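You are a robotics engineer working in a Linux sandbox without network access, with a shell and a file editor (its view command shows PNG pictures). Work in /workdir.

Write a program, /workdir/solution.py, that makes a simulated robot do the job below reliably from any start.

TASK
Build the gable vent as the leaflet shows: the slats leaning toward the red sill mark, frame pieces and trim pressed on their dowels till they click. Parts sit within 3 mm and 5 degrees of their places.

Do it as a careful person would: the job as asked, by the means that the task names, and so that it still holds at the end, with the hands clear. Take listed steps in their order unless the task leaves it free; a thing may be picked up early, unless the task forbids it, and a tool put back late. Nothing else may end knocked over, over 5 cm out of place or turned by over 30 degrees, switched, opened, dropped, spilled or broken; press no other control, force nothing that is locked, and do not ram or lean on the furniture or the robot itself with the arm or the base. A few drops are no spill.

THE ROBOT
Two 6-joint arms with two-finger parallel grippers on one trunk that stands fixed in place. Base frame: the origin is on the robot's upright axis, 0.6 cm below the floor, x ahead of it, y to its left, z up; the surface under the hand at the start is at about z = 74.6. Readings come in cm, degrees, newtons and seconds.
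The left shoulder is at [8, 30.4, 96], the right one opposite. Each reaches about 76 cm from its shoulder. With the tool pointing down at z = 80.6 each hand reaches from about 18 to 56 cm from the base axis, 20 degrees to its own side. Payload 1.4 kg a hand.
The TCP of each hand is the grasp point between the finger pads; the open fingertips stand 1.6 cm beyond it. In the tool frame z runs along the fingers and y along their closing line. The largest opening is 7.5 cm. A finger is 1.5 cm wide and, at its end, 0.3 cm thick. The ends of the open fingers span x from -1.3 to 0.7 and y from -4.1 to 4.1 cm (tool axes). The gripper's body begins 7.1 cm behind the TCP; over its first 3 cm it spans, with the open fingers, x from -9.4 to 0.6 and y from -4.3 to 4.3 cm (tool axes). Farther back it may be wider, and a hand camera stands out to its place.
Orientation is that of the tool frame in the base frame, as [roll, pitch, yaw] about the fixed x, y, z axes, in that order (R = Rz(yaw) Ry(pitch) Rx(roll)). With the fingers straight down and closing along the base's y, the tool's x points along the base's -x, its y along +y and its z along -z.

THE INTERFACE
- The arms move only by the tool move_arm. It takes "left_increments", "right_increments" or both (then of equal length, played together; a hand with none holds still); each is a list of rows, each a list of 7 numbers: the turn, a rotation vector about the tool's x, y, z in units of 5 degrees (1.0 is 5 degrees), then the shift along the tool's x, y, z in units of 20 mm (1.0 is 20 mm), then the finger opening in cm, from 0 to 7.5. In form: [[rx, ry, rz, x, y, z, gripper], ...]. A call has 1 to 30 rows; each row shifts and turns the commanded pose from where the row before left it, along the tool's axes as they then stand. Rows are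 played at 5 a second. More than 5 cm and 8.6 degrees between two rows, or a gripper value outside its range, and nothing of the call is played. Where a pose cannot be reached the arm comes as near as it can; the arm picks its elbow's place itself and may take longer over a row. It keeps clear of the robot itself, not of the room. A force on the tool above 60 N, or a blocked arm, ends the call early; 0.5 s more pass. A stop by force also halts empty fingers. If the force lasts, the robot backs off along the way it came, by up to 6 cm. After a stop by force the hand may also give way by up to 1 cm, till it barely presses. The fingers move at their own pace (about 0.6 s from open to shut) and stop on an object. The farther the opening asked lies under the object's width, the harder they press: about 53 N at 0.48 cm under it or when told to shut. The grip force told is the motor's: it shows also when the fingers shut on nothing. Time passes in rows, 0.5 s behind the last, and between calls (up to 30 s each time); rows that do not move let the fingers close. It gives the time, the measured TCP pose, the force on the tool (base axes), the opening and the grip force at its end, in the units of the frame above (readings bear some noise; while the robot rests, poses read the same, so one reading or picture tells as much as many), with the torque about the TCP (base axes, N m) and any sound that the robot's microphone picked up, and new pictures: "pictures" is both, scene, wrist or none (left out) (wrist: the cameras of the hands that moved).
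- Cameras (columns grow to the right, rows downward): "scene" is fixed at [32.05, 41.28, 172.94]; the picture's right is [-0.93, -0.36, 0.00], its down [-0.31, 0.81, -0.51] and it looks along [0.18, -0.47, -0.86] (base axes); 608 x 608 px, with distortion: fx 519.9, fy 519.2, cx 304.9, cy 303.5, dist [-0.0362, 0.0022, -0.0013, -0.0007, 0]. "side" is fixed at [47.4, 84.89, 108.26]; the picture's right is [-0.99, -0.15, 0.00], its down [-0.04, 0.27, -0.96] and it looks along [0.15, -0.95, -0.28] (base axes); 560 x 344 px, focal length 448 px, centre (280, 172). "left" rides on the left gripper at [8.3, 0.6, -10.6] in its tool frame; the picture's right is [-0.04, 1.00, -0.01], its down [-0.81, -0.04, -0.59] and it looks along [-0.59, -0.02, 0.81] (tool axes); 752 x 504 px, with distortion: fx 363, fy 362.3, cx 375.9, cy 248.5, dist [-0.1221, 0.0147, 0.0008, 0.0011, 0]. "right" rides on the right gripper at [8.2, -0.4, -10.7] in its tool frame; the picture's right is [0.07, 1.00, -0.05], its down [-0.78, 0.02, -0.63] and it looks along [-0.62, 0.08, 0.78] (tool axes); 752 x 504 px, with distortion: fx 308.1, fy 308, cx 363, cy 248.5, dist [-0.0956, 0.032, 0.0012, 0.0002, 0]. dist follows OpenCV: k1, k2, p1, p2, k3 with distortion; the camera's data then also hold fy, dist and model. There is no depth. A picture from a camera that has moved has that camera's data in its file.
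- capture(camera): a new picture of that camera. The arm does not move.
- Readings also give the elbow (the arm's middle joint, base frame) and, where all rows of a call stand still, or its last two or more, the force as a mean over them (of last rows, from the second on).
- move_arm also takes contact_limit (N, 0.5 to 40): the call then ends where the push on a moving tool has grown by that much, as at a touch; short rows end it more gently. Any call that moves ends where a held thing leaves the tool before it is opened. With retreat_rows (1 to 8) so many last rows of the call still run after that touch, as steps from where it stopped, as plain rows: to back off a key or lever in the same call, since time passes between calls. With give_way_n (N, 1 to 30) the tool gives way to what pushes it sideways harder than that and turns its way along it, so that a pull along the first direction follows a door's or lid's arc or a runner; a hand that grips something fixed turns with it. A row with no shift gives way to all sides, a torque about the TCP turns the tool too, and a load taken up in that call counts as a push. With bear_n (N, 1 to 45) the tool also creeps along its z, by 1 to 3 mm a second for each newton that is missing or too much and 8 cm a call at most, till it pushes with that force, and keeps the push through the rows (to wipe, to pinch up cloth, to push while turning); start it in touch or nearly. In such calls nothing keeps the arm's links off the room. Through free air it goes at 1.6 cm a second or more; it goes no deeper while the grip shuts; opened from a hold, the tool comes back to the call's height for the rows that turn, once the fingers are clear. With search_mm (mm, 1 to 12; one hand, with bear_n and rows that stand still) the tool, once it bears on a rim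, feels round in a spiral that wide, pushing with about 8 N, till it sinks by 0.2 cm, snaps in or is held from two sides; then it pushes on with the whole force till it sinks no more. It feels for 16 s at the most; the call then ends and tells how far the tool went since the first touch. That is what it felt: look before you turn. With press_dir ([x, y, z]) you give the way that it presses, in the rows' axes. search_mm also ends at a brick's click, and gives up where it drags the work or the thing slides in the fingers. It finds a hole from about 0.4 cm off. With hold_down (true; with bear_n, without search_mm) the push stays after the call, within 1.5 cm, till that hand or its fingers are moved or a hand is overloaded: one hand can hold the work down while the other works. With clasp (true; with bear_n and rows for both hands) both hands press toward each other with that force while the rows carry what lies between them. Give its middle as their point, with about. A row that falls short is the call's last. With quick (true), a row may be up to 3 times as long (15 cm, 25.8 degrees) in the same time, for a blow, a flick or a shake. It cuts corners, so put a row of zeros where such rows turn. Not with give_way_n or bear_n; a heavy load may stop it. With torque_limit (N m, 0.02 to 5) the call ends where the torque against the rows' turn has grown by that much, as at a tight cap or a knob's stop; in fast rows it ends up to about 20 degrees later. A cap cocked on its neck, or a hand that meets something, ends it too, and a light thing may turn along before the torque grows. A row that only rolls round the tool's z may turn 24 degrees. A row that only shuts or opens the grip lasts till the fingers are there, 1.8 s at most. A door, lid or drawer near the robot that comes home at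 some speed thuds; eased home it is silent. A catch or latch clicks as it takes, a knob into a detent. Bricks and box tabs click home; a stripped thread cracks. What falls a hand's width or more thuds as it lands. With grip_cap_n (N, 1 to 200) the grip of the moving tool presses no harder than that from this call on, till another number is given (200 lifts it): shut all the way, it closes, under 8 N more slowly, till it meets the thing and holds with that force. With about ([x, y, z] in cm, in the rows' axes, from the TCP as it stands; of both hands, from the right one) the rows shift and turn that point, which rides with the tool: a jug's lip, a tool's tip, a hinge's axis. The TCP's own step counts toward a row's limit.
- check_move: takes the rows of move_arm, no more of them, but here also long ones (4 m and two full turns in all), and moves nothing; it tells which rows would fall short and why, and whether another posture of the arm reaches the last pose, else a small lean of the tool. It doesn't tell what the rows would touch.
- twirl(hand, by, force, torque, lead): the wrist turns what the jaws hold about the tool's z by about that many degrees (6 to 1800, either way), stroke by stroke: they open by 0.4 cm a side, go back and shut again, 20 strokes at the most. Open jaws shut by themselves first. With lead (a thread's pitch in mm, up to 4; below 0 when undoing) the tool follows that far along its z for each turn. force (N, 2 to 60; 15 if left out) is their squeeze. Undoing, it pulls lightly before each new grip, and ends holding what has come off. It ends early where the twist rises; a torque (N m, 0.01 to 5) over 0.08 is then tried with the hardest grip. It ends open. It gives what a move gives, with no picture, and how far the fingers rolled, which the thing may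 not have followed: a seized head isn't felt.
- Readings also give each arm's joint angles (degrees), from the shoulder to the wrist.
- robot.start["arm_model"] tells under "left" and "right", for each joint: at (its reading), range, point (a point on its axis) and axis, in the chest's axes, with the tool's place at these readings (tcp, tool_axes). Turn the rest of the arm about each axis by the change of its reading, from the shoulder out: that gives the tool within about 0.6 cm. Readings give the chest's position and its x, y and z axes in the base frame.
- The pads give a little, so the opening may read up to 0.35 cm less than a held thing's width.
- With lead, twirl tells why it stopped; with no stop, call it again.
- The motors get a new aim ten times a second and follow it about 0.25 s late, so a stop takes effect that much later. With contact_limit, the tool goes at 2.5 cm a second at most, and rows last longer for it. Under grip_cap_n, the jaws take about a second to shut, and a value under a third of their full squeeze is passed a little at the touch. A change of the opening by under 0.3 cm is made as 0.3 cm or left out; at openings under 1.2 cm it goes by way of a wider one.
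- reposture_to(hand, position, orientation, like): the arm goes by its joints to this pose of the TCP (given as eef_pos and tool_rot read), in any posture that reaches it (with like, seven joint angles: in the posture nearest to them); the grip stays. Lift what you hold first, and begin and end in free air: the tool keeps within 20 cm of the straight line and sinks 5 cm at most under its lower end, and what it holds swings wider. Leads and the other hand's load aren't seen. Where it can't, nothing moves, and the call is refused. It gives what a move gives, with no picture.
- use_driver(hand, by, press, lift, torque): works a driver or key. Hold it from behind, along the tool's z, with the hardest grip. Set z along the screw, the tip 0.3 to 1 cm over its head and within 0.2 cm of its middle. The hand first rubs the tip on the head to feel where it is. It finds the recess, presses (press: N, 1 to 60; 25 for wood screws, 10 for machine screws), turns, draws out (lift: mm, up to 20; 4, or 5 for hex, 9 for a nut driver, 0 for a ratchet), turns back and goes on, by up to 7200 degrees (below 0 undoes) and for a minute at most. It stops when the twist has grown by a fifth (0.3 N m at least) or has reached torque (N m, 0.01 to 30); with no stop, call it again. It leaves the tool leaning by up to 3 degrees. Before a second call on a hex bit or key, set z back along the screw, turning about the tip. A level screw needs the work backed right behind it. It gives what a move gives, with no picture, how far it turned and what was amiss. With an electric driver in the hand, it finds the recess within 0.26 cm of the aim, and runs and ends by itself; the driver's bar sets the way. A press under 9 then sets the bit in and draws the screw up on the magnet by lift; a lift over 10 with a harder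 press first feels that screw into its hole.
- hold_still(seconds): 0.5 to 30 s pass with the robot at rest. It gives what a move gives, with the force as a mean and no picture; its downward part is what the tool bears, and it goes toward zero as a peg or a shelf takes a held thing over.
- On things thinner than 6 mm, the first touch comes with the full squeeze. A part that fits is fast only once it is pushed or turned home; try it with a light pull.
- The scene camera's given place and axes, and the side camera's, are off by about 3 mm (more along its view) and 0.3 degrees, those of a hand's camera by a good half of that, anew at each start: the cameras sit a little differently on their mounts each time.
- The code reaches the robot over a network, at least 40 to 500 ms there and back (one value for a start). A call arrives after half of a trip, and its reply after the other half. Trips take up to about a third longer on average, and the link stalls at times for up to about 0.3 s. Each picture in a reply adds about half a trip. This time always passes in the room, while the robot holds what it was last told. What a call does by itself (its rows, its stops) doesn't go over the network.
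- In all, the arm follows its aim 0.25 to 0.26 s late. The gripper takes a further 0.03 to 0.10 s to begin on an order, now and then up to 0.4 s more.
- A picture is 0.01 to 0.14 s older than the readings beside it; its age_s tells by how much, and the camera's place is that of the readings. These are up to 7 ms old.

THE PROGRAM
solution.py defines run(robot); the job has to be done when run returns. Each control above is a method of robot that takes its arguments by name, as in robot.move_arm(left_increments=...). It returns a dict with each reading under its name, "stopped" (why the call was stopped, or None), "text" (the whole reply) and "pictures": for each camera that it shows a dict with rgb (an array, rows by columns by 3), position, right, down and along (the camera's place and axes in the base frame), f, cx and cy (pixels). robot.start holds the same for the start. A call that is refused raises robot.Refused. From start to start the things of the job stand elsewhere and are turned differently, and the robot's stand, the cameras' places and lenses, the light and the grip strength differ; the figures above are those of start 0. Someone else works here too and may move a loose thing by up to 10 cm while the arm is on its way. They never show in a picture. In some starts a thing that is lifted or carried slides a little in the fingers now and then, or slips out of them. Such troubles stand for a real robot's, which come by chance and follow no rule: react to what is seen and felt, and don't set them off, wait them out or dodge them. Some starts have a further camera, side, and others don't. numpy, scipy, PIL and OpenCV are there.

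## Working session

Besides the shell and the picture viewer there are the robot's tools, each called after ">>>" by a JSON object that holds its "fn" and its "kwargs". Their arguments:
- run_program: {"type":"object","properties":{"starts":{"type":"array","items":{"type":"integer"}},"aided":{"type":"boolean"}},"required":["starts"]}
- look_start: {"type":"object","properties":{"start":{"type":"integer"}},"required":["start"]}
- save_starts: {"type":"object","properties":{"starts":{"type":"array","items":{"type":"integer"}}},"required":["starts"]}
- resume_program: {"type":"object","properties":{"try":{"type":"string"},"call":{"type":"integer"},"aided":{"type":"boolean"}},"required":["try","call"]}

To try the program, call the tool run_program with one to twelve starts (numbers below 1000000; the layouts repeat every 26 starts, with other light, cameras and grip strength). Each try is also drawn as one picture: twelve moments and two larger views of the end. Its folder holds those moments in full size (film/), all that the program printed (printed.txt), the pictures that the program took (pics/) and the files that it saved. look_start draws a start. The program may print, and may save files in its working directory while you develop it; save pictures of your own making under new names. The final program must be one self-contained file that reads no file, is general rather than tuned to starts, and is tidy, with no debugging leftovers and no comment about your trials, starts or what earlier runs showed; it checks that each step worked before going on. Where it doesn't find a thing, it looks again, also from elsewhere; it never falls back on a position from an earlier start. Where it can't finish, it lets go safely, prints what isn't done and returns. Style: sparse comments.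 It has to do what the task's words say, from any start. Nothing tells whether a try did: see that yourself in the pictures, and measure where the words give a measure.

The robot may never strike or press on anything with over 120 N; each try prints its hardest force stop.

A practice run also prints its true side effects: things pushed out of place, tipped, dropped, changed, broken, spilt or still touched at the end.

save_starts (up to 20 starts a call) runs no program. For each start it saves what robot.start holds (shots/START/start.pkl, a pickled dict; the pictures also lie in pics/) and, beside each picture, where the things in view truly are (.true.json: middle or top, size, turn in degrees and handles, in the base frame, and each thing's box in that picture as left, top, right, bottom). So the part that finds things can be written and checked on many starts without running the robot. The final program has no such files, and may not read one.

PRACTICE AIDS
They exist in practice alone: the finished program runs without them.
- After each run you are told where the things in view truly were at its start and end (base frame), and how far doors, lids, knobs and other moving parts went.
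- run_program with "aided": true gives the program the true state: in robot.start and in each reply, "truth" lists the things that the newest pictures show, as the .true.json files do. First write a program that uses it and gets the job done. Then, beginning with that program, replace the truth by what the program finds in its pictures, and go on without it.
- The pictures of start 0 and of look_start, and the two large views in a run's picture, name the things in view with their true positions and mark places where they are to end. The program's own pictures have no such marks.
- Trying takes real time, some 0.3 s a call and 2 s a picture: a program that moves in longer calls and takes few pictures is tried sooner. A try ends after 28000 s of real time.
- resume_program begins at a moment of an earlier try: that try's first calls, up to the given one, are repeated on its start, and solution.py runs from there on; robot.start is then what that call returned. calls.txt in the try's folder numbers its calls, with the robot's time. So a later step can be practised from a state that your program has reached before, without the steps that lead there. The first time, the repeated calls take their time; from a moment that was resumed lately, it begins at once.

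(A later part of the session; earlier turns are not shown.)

```bash
cd /workdir && ls && wc -l src/*
```

```text
__pycache__
ba.pkl
ba.py
bm.py
build.py
bv.py
cam.py
ck.py
col.npy
col.py
dev.py
dv.py
ed.py
em.py
em2.py
em3.py
fm.py
fr.py
gw.py
hook.py
hv.py
inj.py
kin.py
lay.py
lb
lf.py
lg
lib.py
mont.py
ov
pics
pk.py
reg.pkl
reg.py
resume.txt
rp.py
runs
sd.py
sg.py
shots
smoke.py
solution.py
src
start0
sv.py
svc.py
t1.py
t2.py
t3.py
t4.py
t_a.py
t_b.py
t_data.py
t_f.py
t_fric.py
t_r.py
t_s.py
tr.py
tt.py
v
wr.py
xr.py
   178 src/a_geometry.py
   188 src/b_shapes.py
   262 src/c_vision.py
   238 src/d_arm.py
   195 src/e_world.py
   229 src/f_finding.py
   485 src/g_plan.py
   129 src/h_motion.py
   113 src/i_survey.py
   376 src/j_job.py
  2393 total
```

```bash
cd /workdir && cat src/j_job.py
```

```text
# ---------------------------------------------------------------- the job

# One corner goes in first and is laid against its wall, then the other end comes down: depth, tilt, shift along the part.
THREADING = np.array([(0.1, 4, -0.25), (0.4, 4, -0.25), (0.4, 4, -0.25), (0.4, 4, 0), (0.4, 4, 0.2), (0.4, 3, 0.22),
                      (0.45, 2, 0.22), (0.5, 1, 0.22), (0.55, 0, 0.18)])


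class Fitting:
    """A part's way into its seat: at the height `walls` it gets between its neighbours, at `pins` onto its dowels."""

    def __init__(self, world, seat, part, flip):
        self.world, self.seat, self.part, self.flip = world, seat, part, flip
        lean = np.radians(LEAN)
        walls = {"slat": JAMB[2] / np.cos(lean) + SLAT[2] + SLAT[0] * np.tan(lean), "rail": 2 * JAMB[2],
                 "short trim": 2 * LONG_TRIM[2]}
        self.walls, self.pins = world.size * walls.get(part.kind, 0), world.size * DOWEL_HEIGHT * (part.kind != "slat")
        self.top, self.feet = max(self.walls, self.pins), np.array([(0, -0.8, -1), (0, 0.8, -1)]) * part.shape.half
        self.up = self.pose(0)[:3, 2]

    def pose(self, height, tilt=0.0, along=0.0):
        """A tilt raises the end at -y if it is positive, the other one if not. A slat ducks under its slots' upper lips."""
        corner = np.array([0, np.sign(tilt), -1]) * self.part.shape.half
        across = 0 if self.pins else np.interp(self.walls - height, (0.3, 0.55, 0.9, 1.8), (-0.04, -0.15, -0.15, 0))
        return self.world.seat_pose(self.seat) @ twist(np.array([-tilt, 0, 0, across, along, height]), corner) @ self.flip

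    def tool(self, *place):
        return self.pose(*place) @ inv(self.part.local)

    @property
    def ends(self):
        return apply(self.part.local, self.feet)

    def offsets(self):
        return apply(inv(self.pose(0)) @ self.part.pose, self.feet) - self.feet

    def heights(self):
        return self.offsets()[:, 2]

    def entered(self):
        return (abs(self.offsets()) < (0.45, 0.45, 0.85 * self.pins or 3)).all()


class Job(Surveyor):
    def __init__(self, robot):
        super().__init__(robot)
        self.seats = leaflet()

    def build(self):
        for seat in self.seats:
            self.persist(seat)
        self.park()

    def persist(self, seat):
        mishap, self.clicked = None, False
        for attempt in range(12):
            try:
                for arm in self.arms.values():
                    if arm.held and attempt % 2 == 0:
                        self.set_down(arm)
                if mishap or self.world.edge is None:
                    self.survey(mishap and mishap.place)
                    self.bring_frame()
                return self.fill(seat)
            except Mishap as error:
                print(mishap := error)
        raise mishap

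    def fill(self, seat):
        if not seat.part:
            holder = next((arm for arm in self.arms.values() if arm.held), None)
            self.secure(self.occupant(seat) or self.mount(self.get_ready(holder or self.fetch(seat), seat), seat))
        self.check(seat.part, 0.5)

    def occupant(self, seat):
        for part in self.world.known():
            if part.kind == seat.kind and not isinstance(part.parent, Arm):
                for fitting in (Fitting(self.world, seat, part, flip) for flip in part.shape.flips[:2]):
                    if fitting.entered():
                        return fitting
        return None

    def close_on(self, part, grasp):
        """Takes hold of a part that lies free or is held out by the other hand."""
        world, arm, giver = self.world, grasp.arm, part.parent if isinstance(part.parent, Arm) else None

        def tool(back):
            return part.pose @ grasp.tool @ shift(-back * Z)

        if not giver:
            self.park(world.other(arm))
        arm.opening, planned, skew = grasp.opening, part.middle, apart(grasp.tool, grasp.squared)[1]
        self.travel(arm, arm.solve(tool(grasp.depth + 3.5)))
        part.doubt(0.4, 0.08)
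        views = self.confirm(part, arm.side, giver.side if giver else "scene")
        loose = () if self.surveyed else world.known(part, *world.boards, *world.stack(world.frame))
        neighbours = [body for body in loose if norm(body.middle - planned) < 20]
        if not giver and (norm(part.middle - planned) > 1 or any(gone([b], views) for b in neighbours)):
            raise Mishap(f"things have moved near the {part.kind}", planned)
        try:
            self.glide(arm, tool(grasp.depth + 0.7))
            self.settle(arm, tool(grasp.depth + 0.7), 0.13, loose=arm.pose[:3, 2], tries=3)
            self.glide(arm, tool(0), 0.7)
            if self.settle(arm, tool(0), 0.15, tries=2) > 0.6:
                raise Mishap(f"the fingers didn't get round the {part.kind}", planned)
            pose = part.pose
            self.grip(arm, 0)
            if not -0.5 < arm.width - grasp.width < 0.35 + skew / 20:
                raise Mishap(f"missed the {part.kind}", planned)
        except Mishap:
            self.planner.failed_grasps.append(tool(0))
            self.grip(arm, grasp.opening)
            self.withdraw(arm, -arm.pose[:3, 2], grasp.depth + 3.5)
            raise
        offset = (inv(arm.pose) @ pose @ grasp.tool)[:3, 3] * (1, 0, 1)
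        part.put(arm.pose @ shift(offset) @ inv(grasp.squared), np.array((0.7, 2, 0.7)) + skew / 4,
                 np.array((0.15, 0.1, 0.15)) + skew / 60, arm, arm.pose)
        arm.held, arm.clasp, self.surveyed = part, min(arm.width, grasp.width), False
        if giver:
            self.let_go(giver, 2.5)
            self.withdraw(giver, -giver.pose[:3, 2], 6)

    def let_go(self, arm, wider):
        arm.held = None
        self.grip(arm, arm.width + wider)

    def withdraw(self, arm, direction, distance):
        """Moves straight out, then bends toward the shoulder as far as the reach demands."""
        home = unit((shoulder(arm.side) - arm.pose[:3, 3]) * (1, 1, 0))
        share = np.linspace(0, 1, int(distance / 1.2) + 3)[1:, None]
        paths = [arm.solve(shift(part * distance * (share * direction + share ** 2 * bend * home)) @ arm.pose)
                 for part in (1, 0.6, 0.3) for bend in (0, 0.2, 0.5, 1)]
        self.follow(arm, next((p for p in paths if slack(p).min() > min(0, slack(arm.q) - 1)), paths[-1]))

    def set_down(self, arm):
        part, tool = arm.held, self.planner.resting_place(arm)
        self.travel(arm, arm.solve(shift(8 * Z) @ tool))
        self.glide(arm, shift(-0.4 * Z) @ tool, 0.7)
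        part.forget()
        self.let_go(arm, 1.5)
        self.withdraw(arm, unit(Z - arm.pose[:3, 2]), 8)

    def bring_frame(self):
        """Slides the frame to where the hands reach the seats that are left."""
        world, frame, seats = self.world, self.world.frame, [seat for seat in self.seats if not seat.part]
        for _ in range(0 if any(arm.held for arm in self.arms.values()) else 6):
            way = self.planner.frame_way(seats, 0.5 if len(world.stack(frame)) == 1 else 4)
            grasp, way = self.planner.frame_grasp(way) if len(way) > 1 else (None, way)
            if not grasp:
                return
            arm, tight = grasp.arm, self.planner.side_room(way[1:]).min() < 0
            self.close_on(frame, grasp)
            goal = shift((world.table + frame.shape.half[2] - way[-1, 2, 3]) * Z) @ way[-1]
            stops = [frame.pose, *way[1:]]
            try:
                self.follow(arm, arm.solve(np.vstack([line(a, b, 1.2, 4) for a, b in zip(stops, stops[1:])]) @ inv(frame.local)))
            finally:
                frame.put(goal, (0.02, 0.02, 3), (0.7, 0.7, 0.02))
                self.let_go(arm, grasp.opening - arm.width)
                self.withdraw(arm, unit(Z - arm.pose[:3, 2]), 9)
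                if tight:
                    self.mistrust(frame.middle)
            self.confirm(frame, arm.side, "scene")
            if tight:
                self.survey()

    def fetch(self, seat):
        parts = [part for part in self.world.known() if part.kind == seat.kind and not part.fixed]
        parts = [part for part in parts if self.world.over_frame(part)] or parts
        options = [(grasp, part) for part in parts if (grasp := self.planner.first_grasp(part, seat)) and grasp.cost < NO]
        if not options:
            raise Mishap(f"no grasp on a {seat.kind}", parts[0].middle if parts else None)
        grasp, part = min(options, key=lambda o: o[0].cost)
        self.close_on(part, grasp)
        self.lift(grasp.arm, grasp)
        return grasp.arm

    def lift(self, arm, grasp):
        """Takes the held part up, or puts it back if something else comes along."""
        part, start, inside = arm.held, arm.pose, self.world.over_frame(arm.held)
        for rise in (7,) if arm.width < grasp.width + 0.25 else (1.8, 6):
            self.withdraw(arm, Z, rise)
            if arm.width > grasp.width + 0.35 or (arm.tool(arm.goal) - arm.pose)[2, 3] > 3 or inside and self.frame_came(arm):
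                self.put_back(arm, start, grasp.opening - arm.width)
                self.planner.failed_grasps.append(start)
                raise Mishap(f"the {part.kind} doesn't come free", part.middle)

    def frame_came(self, arm):
        return gone(self.world.stack(self.world.frame), self.look(arm.side, "scene"))

    def put_back(self, arm, tool, wider):
        self.glide(arm, tool, 0.5)
        arm.held.put(tool @ arm.held.local, 3, 0.5)
        self.let_go(arm, wider)
        self.withdraw(arm, -arm.pose[:3, 2], 7)

    def get_ready(self, arm, seat):
        """Passes the part from hand to hand till one holds it so that it can be seated."""
        part = arm.held
        for limit in (14, 20, 30, NO):
            part.doubt((0.5, 3, 0.5), (0.25, 0.05, 0.25), arm.pose)
            self.confirm(part, arm.side, "scene")
            cost = self.planner.seating(arm, seat)[0]
            if cost < limit:
                return arm
            _, pose, grasp = self.planner.handover(arm, part, seat, inv(part.local)[None], arm.width, np.zeros(1))
            if (grasp.cost >= NO or limit == NO) and cost < NO + 12:
                return arm
            if grasp.cost >= NO or limit == NO:
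                raise Mishap(f"no way to hand the {part.kind} over", part.middle)
            self.travel(arm, arm.solve(pose @ inv(part.local)))
            part.doubt((0.5, 3, 0.5), (0.2, 0.05, 0.2), arm.pose)
            self.confirm(part, arm.side, "scene")
            if norm(apply(part.pose, part.shape.hull) - apply(pose, part.shape.hull)).max() < 2:
                self.close_on(part, grasp)
                self.park(arm)
                arm = grasp.arm

    def mount(self, arm, seat):
        """Sets the held part onto its dowels or into its slots, and lets go."""
        world, part = self.world, arm.held
        _, flip, release = self.planner.seating(arm, seat)
        fitting, self.clicked = Fitting(world, seat, part, flip), False
        self.park(world.other(arm))
        self.travel(arm, arm.solve(fitting.tool(fitting.top + 2.5)))
        try:
            self.insert(arm, fitting, release + 0.2)
        except Mishap:
            if not self.clicked:
                self.back_out(arm, fitting)
                raise
        part.put(fitting.pose(0.2 if fitting.pins else 0), (1, 0.3, 0.1), (0.03, 0.05, 0.3 + release), world.frame)
        self.let_go(arm, 0.8)
        self.withdraw(arm, fitting.up, 7)
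        return fitting

    def back_out(self, arm, fitting):
        """Lifts the part out, rocking it so that the frame doesn't come along."""
        start, inside = arm.pose, arm.held and fitting.heights().min() < fitting.top - 0.2
        heights = np.arange(0.3, min(fitting.top, 4), 0.3)
        tools = shift(np.outer(heights, fitting.up)) @ start @ turn("y", 4 * np.sin(3 * heights))
        if inside and slack(arm.solve(tools)).min() > 0:
            self.push(arm, tools, np.zeros((len(tools), 3)), Z)
        self.withdraw(arm, fitting.up, 6)
        if inside and self.frame_came(arm):
            self.put_back(arm, start, 0.8)

    def oversee(self, helper, part, pose, seen=0, postures=()):
        """Brings the free hand's camera to where it sees a side of a part that will be at this pose."""
        spots = grid((-1, 1), (-1, -0.5, 0.5, 1), (-1, 1))
        sides = unit(spots * (1, 0.2, 0) @ pose[:3, :3].T + 0.55 * Z)
        shown = sides[:, 2] > 0.2
        return self.watch(helper, apply(pose, spots[shown] * part.shape.half), sides[shown], 8, seen, postures)

    def check(self, part, doubt):
        """Looks with both hands at a part and at the frame, either of which may have been shifted."""
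        frame = self.world.frame
        if isinstance(part.parent, Arm):
            part.doubt(doubt * np.array((0.3, 4, 0.3)), doubt * np.array((0.35, 0.02, 0.35)), part.parent.pose)
        frame.doubt((0, 0, 0.5 * doubt), (0.2 * doubt, 0.2 * doubt, 0))
        if gone(self.world.stack(frame), self.confirm(part, *self.arms)):
            raise Mishap("the frame has moved", frame.middle)

    def insert(self, arm, fitting, last):
        postures, seen = [arm.solve(fitting.tool(height)) for height in (fitting.top, -1)], 0
        threading = THREADING * ((1.6, 1.3, 1.2) if fitting.part.kind == "rail" else 1)
        first = max((1, -1), key=lambda end: slack(arm.solve(fitting.tool(fitting.top + 1, 4 * end))))
        for attempt in range(10):
            if attempt % 5 == 0:
                seen = self.oversee(self.world.other(arm), fitting.part, fitting.pose(fitting.top), seen, postures)
                self.check(fitting.part, 1.3)
            height = fitting.heights().max()
            if self.clicked or height < last + (min(0.4 + attempt / 20, 0.56) if fitting.pins else 0.9):
                return
            if self.planner.seating(arm, fitting.seat)[0] > NO + 12:
                break
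            outside, end = 0 < fitting.walls < height + (0.25 if fitting.pins else 1.2), first * (-1) ** (attempt // 2)
            if outside or fitting.pins:
                height, lean = (fitting.walls, threading[0, 1:] * end) if outside else (fitting.pins, ())
                if attempt == 0 or outside:
                    self.glide(arm, fitting.tool(height + 0.8, *lean), 0.6)
                    self.settle(arm, fitting.tool(height + 0.45, *lean), 0.12, fitting.ends, fitting.up, 3)
                    self.check(fitting.part, 0.25)
                stray = shift(RANDOM.normal(0, 0.012 * attempt, 3) * (1, 1, 0))
                self.settle(arm, stray @ fitting.tool(height + 0.2, *lean), 0.07 + 0.03 * outside, fitting.ends, fitting.up, 10)
            if outside:
                self.push(arm, [fitting.tool(height - depth, tilt * end, along * end) for depth, tilt, along in threading],
                          0 * threading, Z)
                height -= threading[-1, 0]
            goal = fitting.pins + 0.6 if 0 < fitting.pins < height - 1 else last
            self.slide(arm, fitting, height, goal, (3.5 if goal == last and fitting.pins else 1.5) + attempt / 2)
            self.check(fitting.part, 1)
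        raise Mishap(f"the {fitting.seat.name} doesn't go in", self.world.frame.middle)

    def slide(self, arm, fitting, start, end, newtons):
        """Pushes a part in along its way, and eases off where it has got to."""
        share = np.linspace(0, 1, 7 + int(start - end))[1:]
        self.push(arm, [fitting.tool(start + (end - start) * s ** 1.3) for s in share],
                  -np.outer(newtons * share ** 2.5, fitting.up), fitting.ends.mean(0))
        height = np.clip(fitting.heights().mean() + 0.1, end, fitting.top)
        self.push(arm, [fitting.tool(height)] * 2, -np.outer((newtons / 2, 0.3), fitting.up), fitting.ends.mean(0))

    def secure(self, fitting):
        """Presses a part home: till it clicks or, a slat, till it is seen to be down."""
        part, frame = fitting.part, self.world.frame
        (centre, half), holes = part.shape.boxes[0], part.shape.holes
        span = holes[0] if fitting.pins else 0.6 * half * Y
        presses = [(0, 52), (1, 36), (-1, 36), (0, 60)]
        while not self.clicked:
            self.check(part, 0.5)
            if not presses or not fitting.pins and fitting.heights().max() < 0.25:
                break
            share, most = presses.pop(0)
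            place = span * (1, share, 0) + (centre + half) * Z
            self.press(fitting, place, range(12, most + 1, 8) if fitting.pins else (3, most / 6))
            part.doubt((1, 0.2, 0), (0, 0, 0.2))
        if not fitting.pins:
            if fitting.heights().max() > 0.5:
                raise Mishap(f"{fitting.seat.name} isn't down", part.middle)
            part.put(fitting.pose(0), (0.3, 2, 0.3), 0.08, frame)
        elif self.clicked:
            part.put(fitting.pose(0), 0.15, 0.03, frame)
        else:
            if "trim" in part.kind:  # its two faces look much alike, and it only clicks with the beads up
                part.put(part.pose @ turn("y", 180), 1, 0.1)
            raise Mishap(f"the {fitting.seat.name} didn't click", part.middle)
        part.fixed, fitting.seat.part = True, part

    def press(self, fitting, place, forces):
        """Bears on a place of a part with the shut fingers, harder and harder."""
        part = fitting.part
        cost, arm, tool = self.planner.pressing(apply(part.pose, place), forces[-1] * 0.7)
        if cost >= NO:
            raise Mishap(f"no way to press the {part.kind}", part.middle)
        grip, point = inv(part.pose) @ tool, apply(inv(tool) @ part.pose, place)
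        self.park(self.world.other(arm))
        arm.opening = 0
        self.travel(arm, arm.solve(shift(3 * Z) @ tool))
        self.confirm(part, arm.side)
        if not fitting.entered():
            raise Mishap(f"the {fitting.seat.name} has left its place", part.middle)
        tool, newtons = part.pose @ grip, 0
        try:
            self.glide(arm, shift(0.7 * Z) @ tool)
            self.settle(arm, shift(0.3 * Z) @ tool, 0.12, loose=Z, tries=3)
            for force in forces:
                self.push(arm, [tool] * 3, -np.outer(np.linspace(newtons, force, 3), Z), point)
                newtons = force
                if self.clicked:
                    break
            self.push(arm, [tool] * 7, -np.outer(np.linspace(newtons, 0, 7), Z), point)
        except Mishap as mishap:
            print(mishap)
        self.withdraw(arm, Z, 7)
        if not self.clicked:
            self.oversee(self.world.other(arm), part, part.pose)

    def give_up(self):
        for step, arm in itertools.product((self.set_down, self.park), self.arms.values()):
            try:
                if arm.held or step == self.park:
                    step(arm)
            except Exception as error:
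                print(error)


def run(robot):
    job = Job(robot)
    try:
        job.build()
    except Exception as error:
        print("Stopping:", error)
        job.give_up()
    missing = [seat.name for seat in job.seats if not seat.part]
    print("Not done: " + ", ".join(missing) if missing else "The vent is built.")
```

```bash
cd /workdir && cat src/a_geometry.py src/b_shapes.py
```

```text
"""Builds the gable vent: jambs, rails, slats, long trims, short trims. Units: cm, degrees, newtons."""
import contextlib
import copy
import itertools

import cv2
import numpy as np
from scipy.ndimage import grey_erosion
from scipy.spatial.transform import Rotation

# ---------------------------------------------------------------- geometry

X, Y, Z = np.eye(3)
SIDE = {"left": 1, "right": -1}
OTHER = {"left": "right", "right": "left"}


def shift(p):
    p = np.asarray(p, float)
    T = np.tile(np.eye(4), p.shape[:-1] + (1, 1))
    T[..., :3, 3] = p
    return T


def turn(axis, angle):
    a = np.radians(np.asarray(angle, float))
    i, j = {"x": (1, 2), "y": (2, 0), "z": (0, 1)}[axis]
    T = np.tile(np.eye(4), a.shape + (1, 1))
    T[..., i, i] = T[..., j, j] = np.cos(a)
    T[..., j, i] = np.sin(a)
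    T[..., i, j] = -np.sin(a)
    return T


def inv(T):
    out = np.array(T)
    out[..., :3, :3] = np.swapaxes(T[..., :3, :3], -1, -2)
    out[..., :3, 3] = -np.einsum("...ji,...j->...i", T[..., :3, :3], T[..., :3, 3])
    return out


def apply(T, points):
    if T.ndim == 2:
        return np.asarray(points, float) @ T[:3, :3].T + T[:3, 3]
    return points @ np.swapaxes(T[..., :3, :3], -1, -2) + T[..., None, :3, 3]


def norm(v):
    return np.linalg.norm(v, axis=-1)


def unit(v):
    return v / (norm(v)[..., None] + 1e-12)


def twist(d, pivot=(0, 0, 0)):
    """Motion by a rotation vector d[:3] about the pivot and a shift d[3:6]."""
    T = np.eye(4)
    T[:3, :3] = Rotation.from_rotvec(d[:3], degrees=True).as_matrix()
    T[:3, 3] = np.asarray(d[3:6]) + pivot - T[:3, :3] @ pivot
    return T


def between(A, B):
    """The twist about A's origin that takes pose A to pose B."""
    w = Rotation.from_matrix(B[..., :3, :3] @ np.swapaxes(A[..., :3, :3], -1, -2)).as_rotvec(degrees=True)
    return np.concatenate([w, B[..., :3, 3] - A[..., :3, 3]], -1)


def apart(A, B):
    d = between(A, B)
    return norm(d[..., 3:]), norm(d[..., :3])


def line(A, B, cm=2.0, degrees=7.0):
    d = between(A, B)
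    n = int(max(1, np.ceil(norm(d[3:]) / cm), np.ceil(norm(d[:3]) / degrees)))
    return np.array([twist(d * k / n, A[:3, 3]) @ A for k in range(1, n + 1)])


def spread(degrees, cm, axes=None):
    """Square root of a twist's covariance, from its deviations along the axes of a pose."""
    S = np.diag(np.r_[np.ones(3) * degrees, np.ones(3) * cm])
    return S if axes is None else np.kron(np.eye(2), axes[:3, :3]) @ S


def carry(pose, pivot):
    """Turns a twist in a pose's own axes into one about the pivot in base axes."""
    R = pose[:3, :3]
    return np.block([[R, 0 * R], [np.radians(np.cross(R.T, pivot - pose[:3, 3]).T), R]])


def grid(*ranges):
    return np.array(list(itertools.product(*ranges)), float)


def heading(v):
    return np.degrees(np.arctan2(v[..., 1], v[..., 0]))


def wrap(angle):
    return (angle + 180) % 360 - 180


def ramp(value, zero, one):
    return np.clip((value - zero) / (one - zero), 0, 1)


def in_batches(function, items, size):
    return np.concatenate([function(some) for some in np.array_split(items, len(items) // size + 1)])


# ---------------------------------------------------------------- arm kinematics

DOWN = turn("y", 180)
UPPER_ARM, FOREARM, WRIST, TOOL = 26.4, (24.5, 0, 6.0), 7.4, (-4.4, 0, -16.63)
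JOINT_LOW = np.array([-100, -60, -64, -178, -88, -118.0])
JOINT_HIGH = np.array([100, 118, 85, -2, 88, 118.0])
LINK_WEIGHTS = [((0, 0, 0), 0), ((0, 0, 13), 10), ((12, 0, 5), 10), ((0, 0, -3), 4), ((0, 0, -2), 4), ((0, 0, -7), 7)]


def shoulder(side):
    return np.array([6.0, 30.0 * SIDE[side], 96.0])


def links(side, q):
    """Poses of the six joints and the tool."""
    q = np.asarray(q, float)
    steps = [shoulder(side), (2, 0, 0), (0, 0, UPPER_ARM), FOREARM, (0, 0, -WRIST), (0, 0, 0)]
    T, out = np.eye(4), []
    for k, (step, axis) in enumerate(zip(steps, "zyyyxz")):
        T = T @ shift(step) @ turn(axis, q[..., k])
        out.append(T)
    return out + [T @ shift(TOOL) @ DOWN]


def forward(side, q):
    return links(side, q)[-1]


def inverse(side, T):
    R = (T @ DOWN)[..., :3, :3]
    w = T[..., :3, 3] - R @ np.array(TOOL) - shoulder(side)
    swing = heading(w)
    R = turn("z", -swing)[..., :3, :3] @ R
    pitch = np.arctan2(R[..., 0, 2], R[..., 2, 2])
    lean = -np.arcsin(np.clip(R[..., 1, 2], -1, 1))
    roll = np.arctan2(R[..., 1, 0], R[..., 1, 1])
    out, up = norm(w[..., :2]) - 2 + WRIST * np.sin(pitch), w[..., 2] + WRIST * np.cos(pitch)
    a, b, d = UPPER_ARM, norm(FOREARM), np.hypot(out, up)
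    bend = np.arccos(np.clip((d * d - a * a - b * b) / (2 * a * b), -1, 1)) - np.maximum(d - a - b, 0) / 10
    lift = np.arctan2(out, up) - np.arccos(np.clip((d * d + a * a - b * b) / (2 * a * d), -1, 1))
    elbow = bend - np.arctan2(FOREARM[0], FOREARM[2])
    return np.stack([swing, *np.degrees([lift, elbow, pitch - lift - elbow, lean, roll])], -1)


def slack(q):
    """Degrees left to the nearest joint limit, of which those of a straightening elbow count for little."""
    return np.minimum((q - JOINT_LOW) * (1, 1, 0.35, 1, 1, 1), JOINT_HIGH - q).min(-1)


def screws(side, q, pivot):
    """The twist about the pivot that a degree of each joint makes; a column for each joint."""
    joints = links(side, q)
    axes = np.stack([T[..., :3, k] for T, k in zip(joints, (2, 1, 1, 1, 0, 2))], -2)
    levers = np.stack([pivot - T[..., :3, 3] for T in joints[:6]], -2)
    return np.swapaxes(np.concatenate([axes, np.radians(np.cross(axes, levers))], -1), -1, -2)


def own_load(side, q):
    """The torques (N m) that the arm's weight puts on its joints."""
    joints, weight, moment, torques = links(side, q), 0, 0, []
    for T, k, (centre, newtons) in zip(joints[5::-1], (2, 0, 1, 1, 1, 2), LINK_WEIGHTS[::-1]):
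        weight, moment = weight + newtons, moment + newtons * (T[..., :3, :3] @ centre + T[..., :3, 3])
        torques.append((np.cross(Z, moment - weight * T[..., :3, 3]) * T[..., :3, k]).sum(-1) / 100)
    return np.stack(torques[::-1], -1)


# ---------------------------------------------------------------- the kit, at its nominal size

FRAME, WINDOW, WINDOW_DEPTH = (10.99, 14.0, 0.555), (6.95, 10.61), 0.82
SILL_MARK = (2.335, 12.845, 13.81)
JAMB, RAIL, SLAT = (1.12, 12.625, 2.325), (0.928, 6.854, 2.325), (0.36, 7.36, 2.5)
LONG_TRIM, SHORT_TRIM, BEAD = (1.86, 13.56, 0.725), (1.86, 6.395, 0.725), (0.37, 0.25)
BOARD, SIGN = (12.61, 14.95, 0.374), (4.62, 0.24, 1.95)
JAMB_DOWEL, RAIL_DOWEL, JAMB_INSET = (8.32, 9.37), (4.21, 11.71), 0.288
DOWEL_RADIUS, DOWEL_HEIGHT, DOWEL_CHAMFER, HOLE_RADIUS = 0.35, 1.0, 0.12, 0.384
SLOT_PITCH, SLOT_DEPTH, SLOT_HALF, SLOT_FLARE, LEAN = 4.024, 0.58, 0.503, 0.178, 35.0
KIT = {"frame": 1, "board": 2, "left jamb": 1, "right jamb": 1, "rail": 2, "slat": 5, "long trim": 2, "short trim": 2}
CORNERS = grid((-1, 1), (-1, 1), (-1, 1))


class Shape:
    """The boxes that a thing fills and the edges that it shows. x runs across it, y along it, z up."""

    def __init__(self, material, half, flips=""):
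        self.material, self.half = material, np.array(half, float)
        self.flips = np.array([np.eye(4)] + [turn(axis, 180) for axis in flips])
        self.boxes, self.dowels, self.holes, self.samples = [], [], [], []
        # Which material shows where, in units of half, and what share of it is enough.
        self.patches = [(material, grid((-0.7, 0, 0.7), np.linspace(-0.92, 0.92, 9), (-0.6, 0.6)), 0.85)]

    def edge(self, a, b, face=(0, 0, 0), other_face=(0, 0, 0), weight=1.0):
        a, b = np.array(a, float), np.array(b, float)
        length = norm(b - a)
        n = max(1, int(length / 0.25))
        self.samples.append([[*(a + t * (b - a)), *((b - a) / n), *face, *other_face, weight, min(t, 1 - t) * length]
                             for t in (np.arange(n) + 0.5) / n])

    def box(self, centre, half, skip=lambda middle: False, coloured=True):
        centre, half = np.array(centre, float), np.array(half, float)
        self.boxes.append([centre, half])
        for k, s, t in itertools.product(range(3), (-1, 1), (-1, 1)):
            along, u, v = np.roll(np.eye(3), -k, 0)
            middle = s * u + t * v
            if not skip(middle):
                ends = (centre + (middle + end * along) * half for end in (-1, 1))
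                self.edge(*ends, -s * u * coloured, -t * v * coloured)

    def hole(self, centre):
        self.holes.append(centre)
        self.samples.append([[*(centre + HOLE_RADIUS * out), *(np.cross(Z, out) * 0.2), *out, 0, 0, 0, 2.5, 0.08]
                             for out in turn("z", range(0, 360, 30))[:, :3, 0]])

    def finish(self):
        s, self.lines = np.vstack(self.samples), np.concatenate([[k] * len(run) for k, run in enumerate(self.samples)])
        self.points, self.steps, self.faces = s[:, :3], s[:, 3:6], s[:, 6:12].reshape(-1, 2, 3)
        self.weights, self.room = s[:, 12], s[:, 13]
        self.boxes = np.array(self.boxes)
        self.dowels, self.holes = (np.reshape(p, (-1, 3)) for p in (self.dowels, self.holes))
        a = np.radians(np.arange(0, 360, 15))
        rings = [(DOWEL_RADIUS, 0), (DOWEL_RADIUS, DOWEL_HEIGHT - 2 * DOWEL_CHAMFER),
                 (DOWEL_RADIUS - DOWEL_CHAMFER, DOWEL_HEIGHT)]
        self.dowel_rings = np.array([np.c_[r * np.cos(a), r * np.sin(a), 0 * a + z] for r, z in rings])
        pin = np.array([DOWEL_RADIUS, DOWEL_RADIUS, DOWEL_HEIGHT / 2])
        self.solids = np.array([*self.boxes, *([p + pin * Z, pin] for p in self.dowels)])
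        skin = grid(*(np.linspace(-1, 1, int(h / 0.7) + 2) for h in self.half))
        self.hull = np.vstack([skin[(abs(skin) == 1).sum(1) > 1] * self.half, self.dowels + DOWEL_HEIGHT * Z])
        return self

    def scaled(self, size):
        shape = copy.copy(self)
        for name in ("half", "points", "steps", "room", "boxes", "dowels", "holes", "dowel_rings", "solids", "hull"):
            setattr(shape, name, getattr(self, name) * size)
        return shape


def frame_shape():
    (w, l, t), (ww, wl), (mark, inner, outer) = FRAME, WINDOW, SILL_MARK
    s = Shape("pine", FRAME)
    s.box((0, 0, 0), FRAME)
    s.boxes = [[(0, 0, -WINDOW_DEPTH / 2), (ww, wl, t - WINDOW_DEPTH / 2)]]
    for k in (-1, 1):
        s.boxes += [[(k * (w + ww) / 2, 0, 0), ((w - ww) / 2, l, t)], [(0, k * (l + wl) / 2, 0), (ww, (l - wl) / 2, t)]]
        for a, b, out in (((k * ww, -wl), (k * ww, wl), k * X), ((-ww, k * wl), (ww, k * wl), k * Y)):
            s.edge((*a, t), (*b, t), out)
            s.edge((*a, t - WINDOW_DEPTH), (*b, t - WINDOW_DEPTH), weight=0.3)
        s.dowels += [(k * x, j * y, t) for x, y in (JAMB_DOWEL, RAIL_DOWEL) for j in (-1, 1)]
        s.edge((k * mark, -inner, t), (k * mark, -outer, t), k * X, weight=2)
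    s.edge((-mark, -inner, t), (mark, -inner, t), Y, weight=2)
    s.patches = [("screen", grid(np.linspace(-0.8, 0.8, 4) * ww, np.linspace(-0.85, 0.85, 6) * wl, [0]) / FRAME, 0.7),
                 ("red", grid(np.linspace(-0.9, 0.9, 12) * mark, [-(inner + outer) / 2], [t]) / FRAME, 0.4)]
    return s.finish()


def jamb_shape(inward):
    t, l, h = JAMB
    s = Shape("pine", JAMB)
    s.box((0, 0, 0), JAMB, skip=lambda m: m[0] == inward and m[2] != 0)
    x, floor, slope, back = inward * t, inward * (t - SLOT_DEPTH), np.tan(np.radians(LEAN)), -inward * X
    top, bottom = [-l], [-l]
    for y in SLOT_PITCH * np.arange(-2, 3):
        for k in (-1, 1):
            wall = y + k * SLOT_HALF
            top.append(wall - h * slope + k * SLOT_FLARE)
            bottom.append(wall + h * slope)
            s.edge((x, bottom[-1], -h), (x, wall - (h - 0.8) * slope, h - 0.8), k * Y)
            s.edge((x, top[-1], h), (floor, top[-1], h), k * Y)
        s.edge((floor, top[-2], h), (floor, top[-1], h), back)
    for ends, z in ((top + [l], h), (bottom + [l], -h)):
        for a, b in zip(ends[::2], ends[1::2]):
            s.edge((x, a, z), (x, b, z), back, -np.sign(z) * Z)
    for k in (-1, 1):
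        s.dowels.append((-inward * JAMB_INSET, k * JAMB_DOWEL[1], h))
        s.hole((-inward * JAMB_INSET, k * JAMB_DOWEL[1], -h))
    return s.finish()


def rail_shape():
    s = Shape("pine", RAIL, "z")
    s.box((0, 0, 0), RAIL)
    for k in (-1, 1):
        s.dowels.append((0, k * RAIL_DOWEL[0], RAIL[2]))
        s.hole((0, k * RAIL_DOWEL[0], -RAIL[2]))
    return s.finish()


def slat_shape():
    s = Shape("cedar", SLAT, "zxy")
    s.box((0, 0, 0), SLAT)
    return s.finish()


def trim_shape(half, hole):
    (w, l, h), inner, bead = half, half[0] - BEAD[0], BEAD[1]
    s = Shape("white", half, "z")
    s.box((0, 0, -bead / 2), (w, l, h - bead / 2), skip=lambda m: m[2] == 1)
    for k in (-1, 1):
        s.boxes.append([(k * (w + inner) / 2, 0, h - bead / 2), ((w - inner) / 2, l, bead / 2)])
        s.edge((k * w, -l, h), (k * w, l, h), -k * X, -Z)
        s.edge((-inner, k * l, h - bead), (inner, k * l, h - bead), -k * Y, -Z)
    for z, k in itertools.product((-h, h - bead), (-1, 1)):
        s.hole((0, k * hole, z))
    return s.finish()


def board_shape():
    s = Shape("green", BOARD)
    s.box((0, 0, 0), BOARD)
    s.box((0, BOARD[1] - SIGN[1], BOARD[2] + SIGN[2]), SIGN, coloured=False)
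    s.patches = [("green", grid(*[np.linspace(-0.93, 0.93, 9)] * 2, [1]), 0.3)]
    return s.finish()


SHAPES = {"frame": frame_shape(), "board": board_shape(), "left jamb": jamb_shape(1), "right jamb": jamb_shape(-1),
          "rail": rail_shape(), "slat": slat_shape(), "long trim": trim_shape(LONG_TRIM, JAMB_DOWEL[1]),
          "short trim": trim_shape(SHORT_TRIM, RAIL_DOWEL[0])}


class Seat:
    """A part's place on the frame, whose sill is at -y."""

    def __init__(self, name, kind, place, attitude=np.eye(4)):
        self.name, self.kind, self.place, self.attitude, self.part = name, kind, np.array(place), attitude, None

    def local(self, size):
        return shift(self.place * size) @ self.attitude


def leaflet():
    low, high = FRAME[2] + JAMB[2], FRAME[2] + 2 * JAMB[2] + LONG_TRIM[2]
    across, sides, ends = turn("z", 90), (("left", -1), ("right", 1)), (("head", 1), ("sill", -1))
    return [*(Seat(f"{n} jamb", f"{n} jamb", (k * (JAMB_DOWEL[0] - JAMB_INSET), 0, low)) for n, k in sides),
            *(Seat(f"{n} rail", "rail", (0, k * RAIL_DOWEL[1], low), across) for n, k in ends),
            *(Seat(f"slat {k + 3}", "slat", (0, k * SLOT_PITCH, low), turn("x", LEAN) @ across) for k in range(2, -3, -1)),
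            *(Seat(f"{n} trim", "long trim", (k * JAMB_DOWEL[0], 0, high)) for n, k in sides),
            *(Seat(f"{n} trim", "short trim", (0, k * RAIL_DOWEL[1], high), across) for n, k in ends)]


class Thing:
    def __init__(self, kind, shape, pose):
        self.kind, self.shape, self.pose = kind, shape, pose

    @property
    def middle(self):
        return self.pose[:3, 3]

    def at(self, pose):
        return Thing(self.kind, self.shape, pose)


def box_distance(points, solids):
    out = abs(points[..., None, :] - solids[:, 0]) - solids[:, 1]
    return (norm(np.maximum(out, 0)) + np.minimum(out.max(-1), 0)).min(-1)
```

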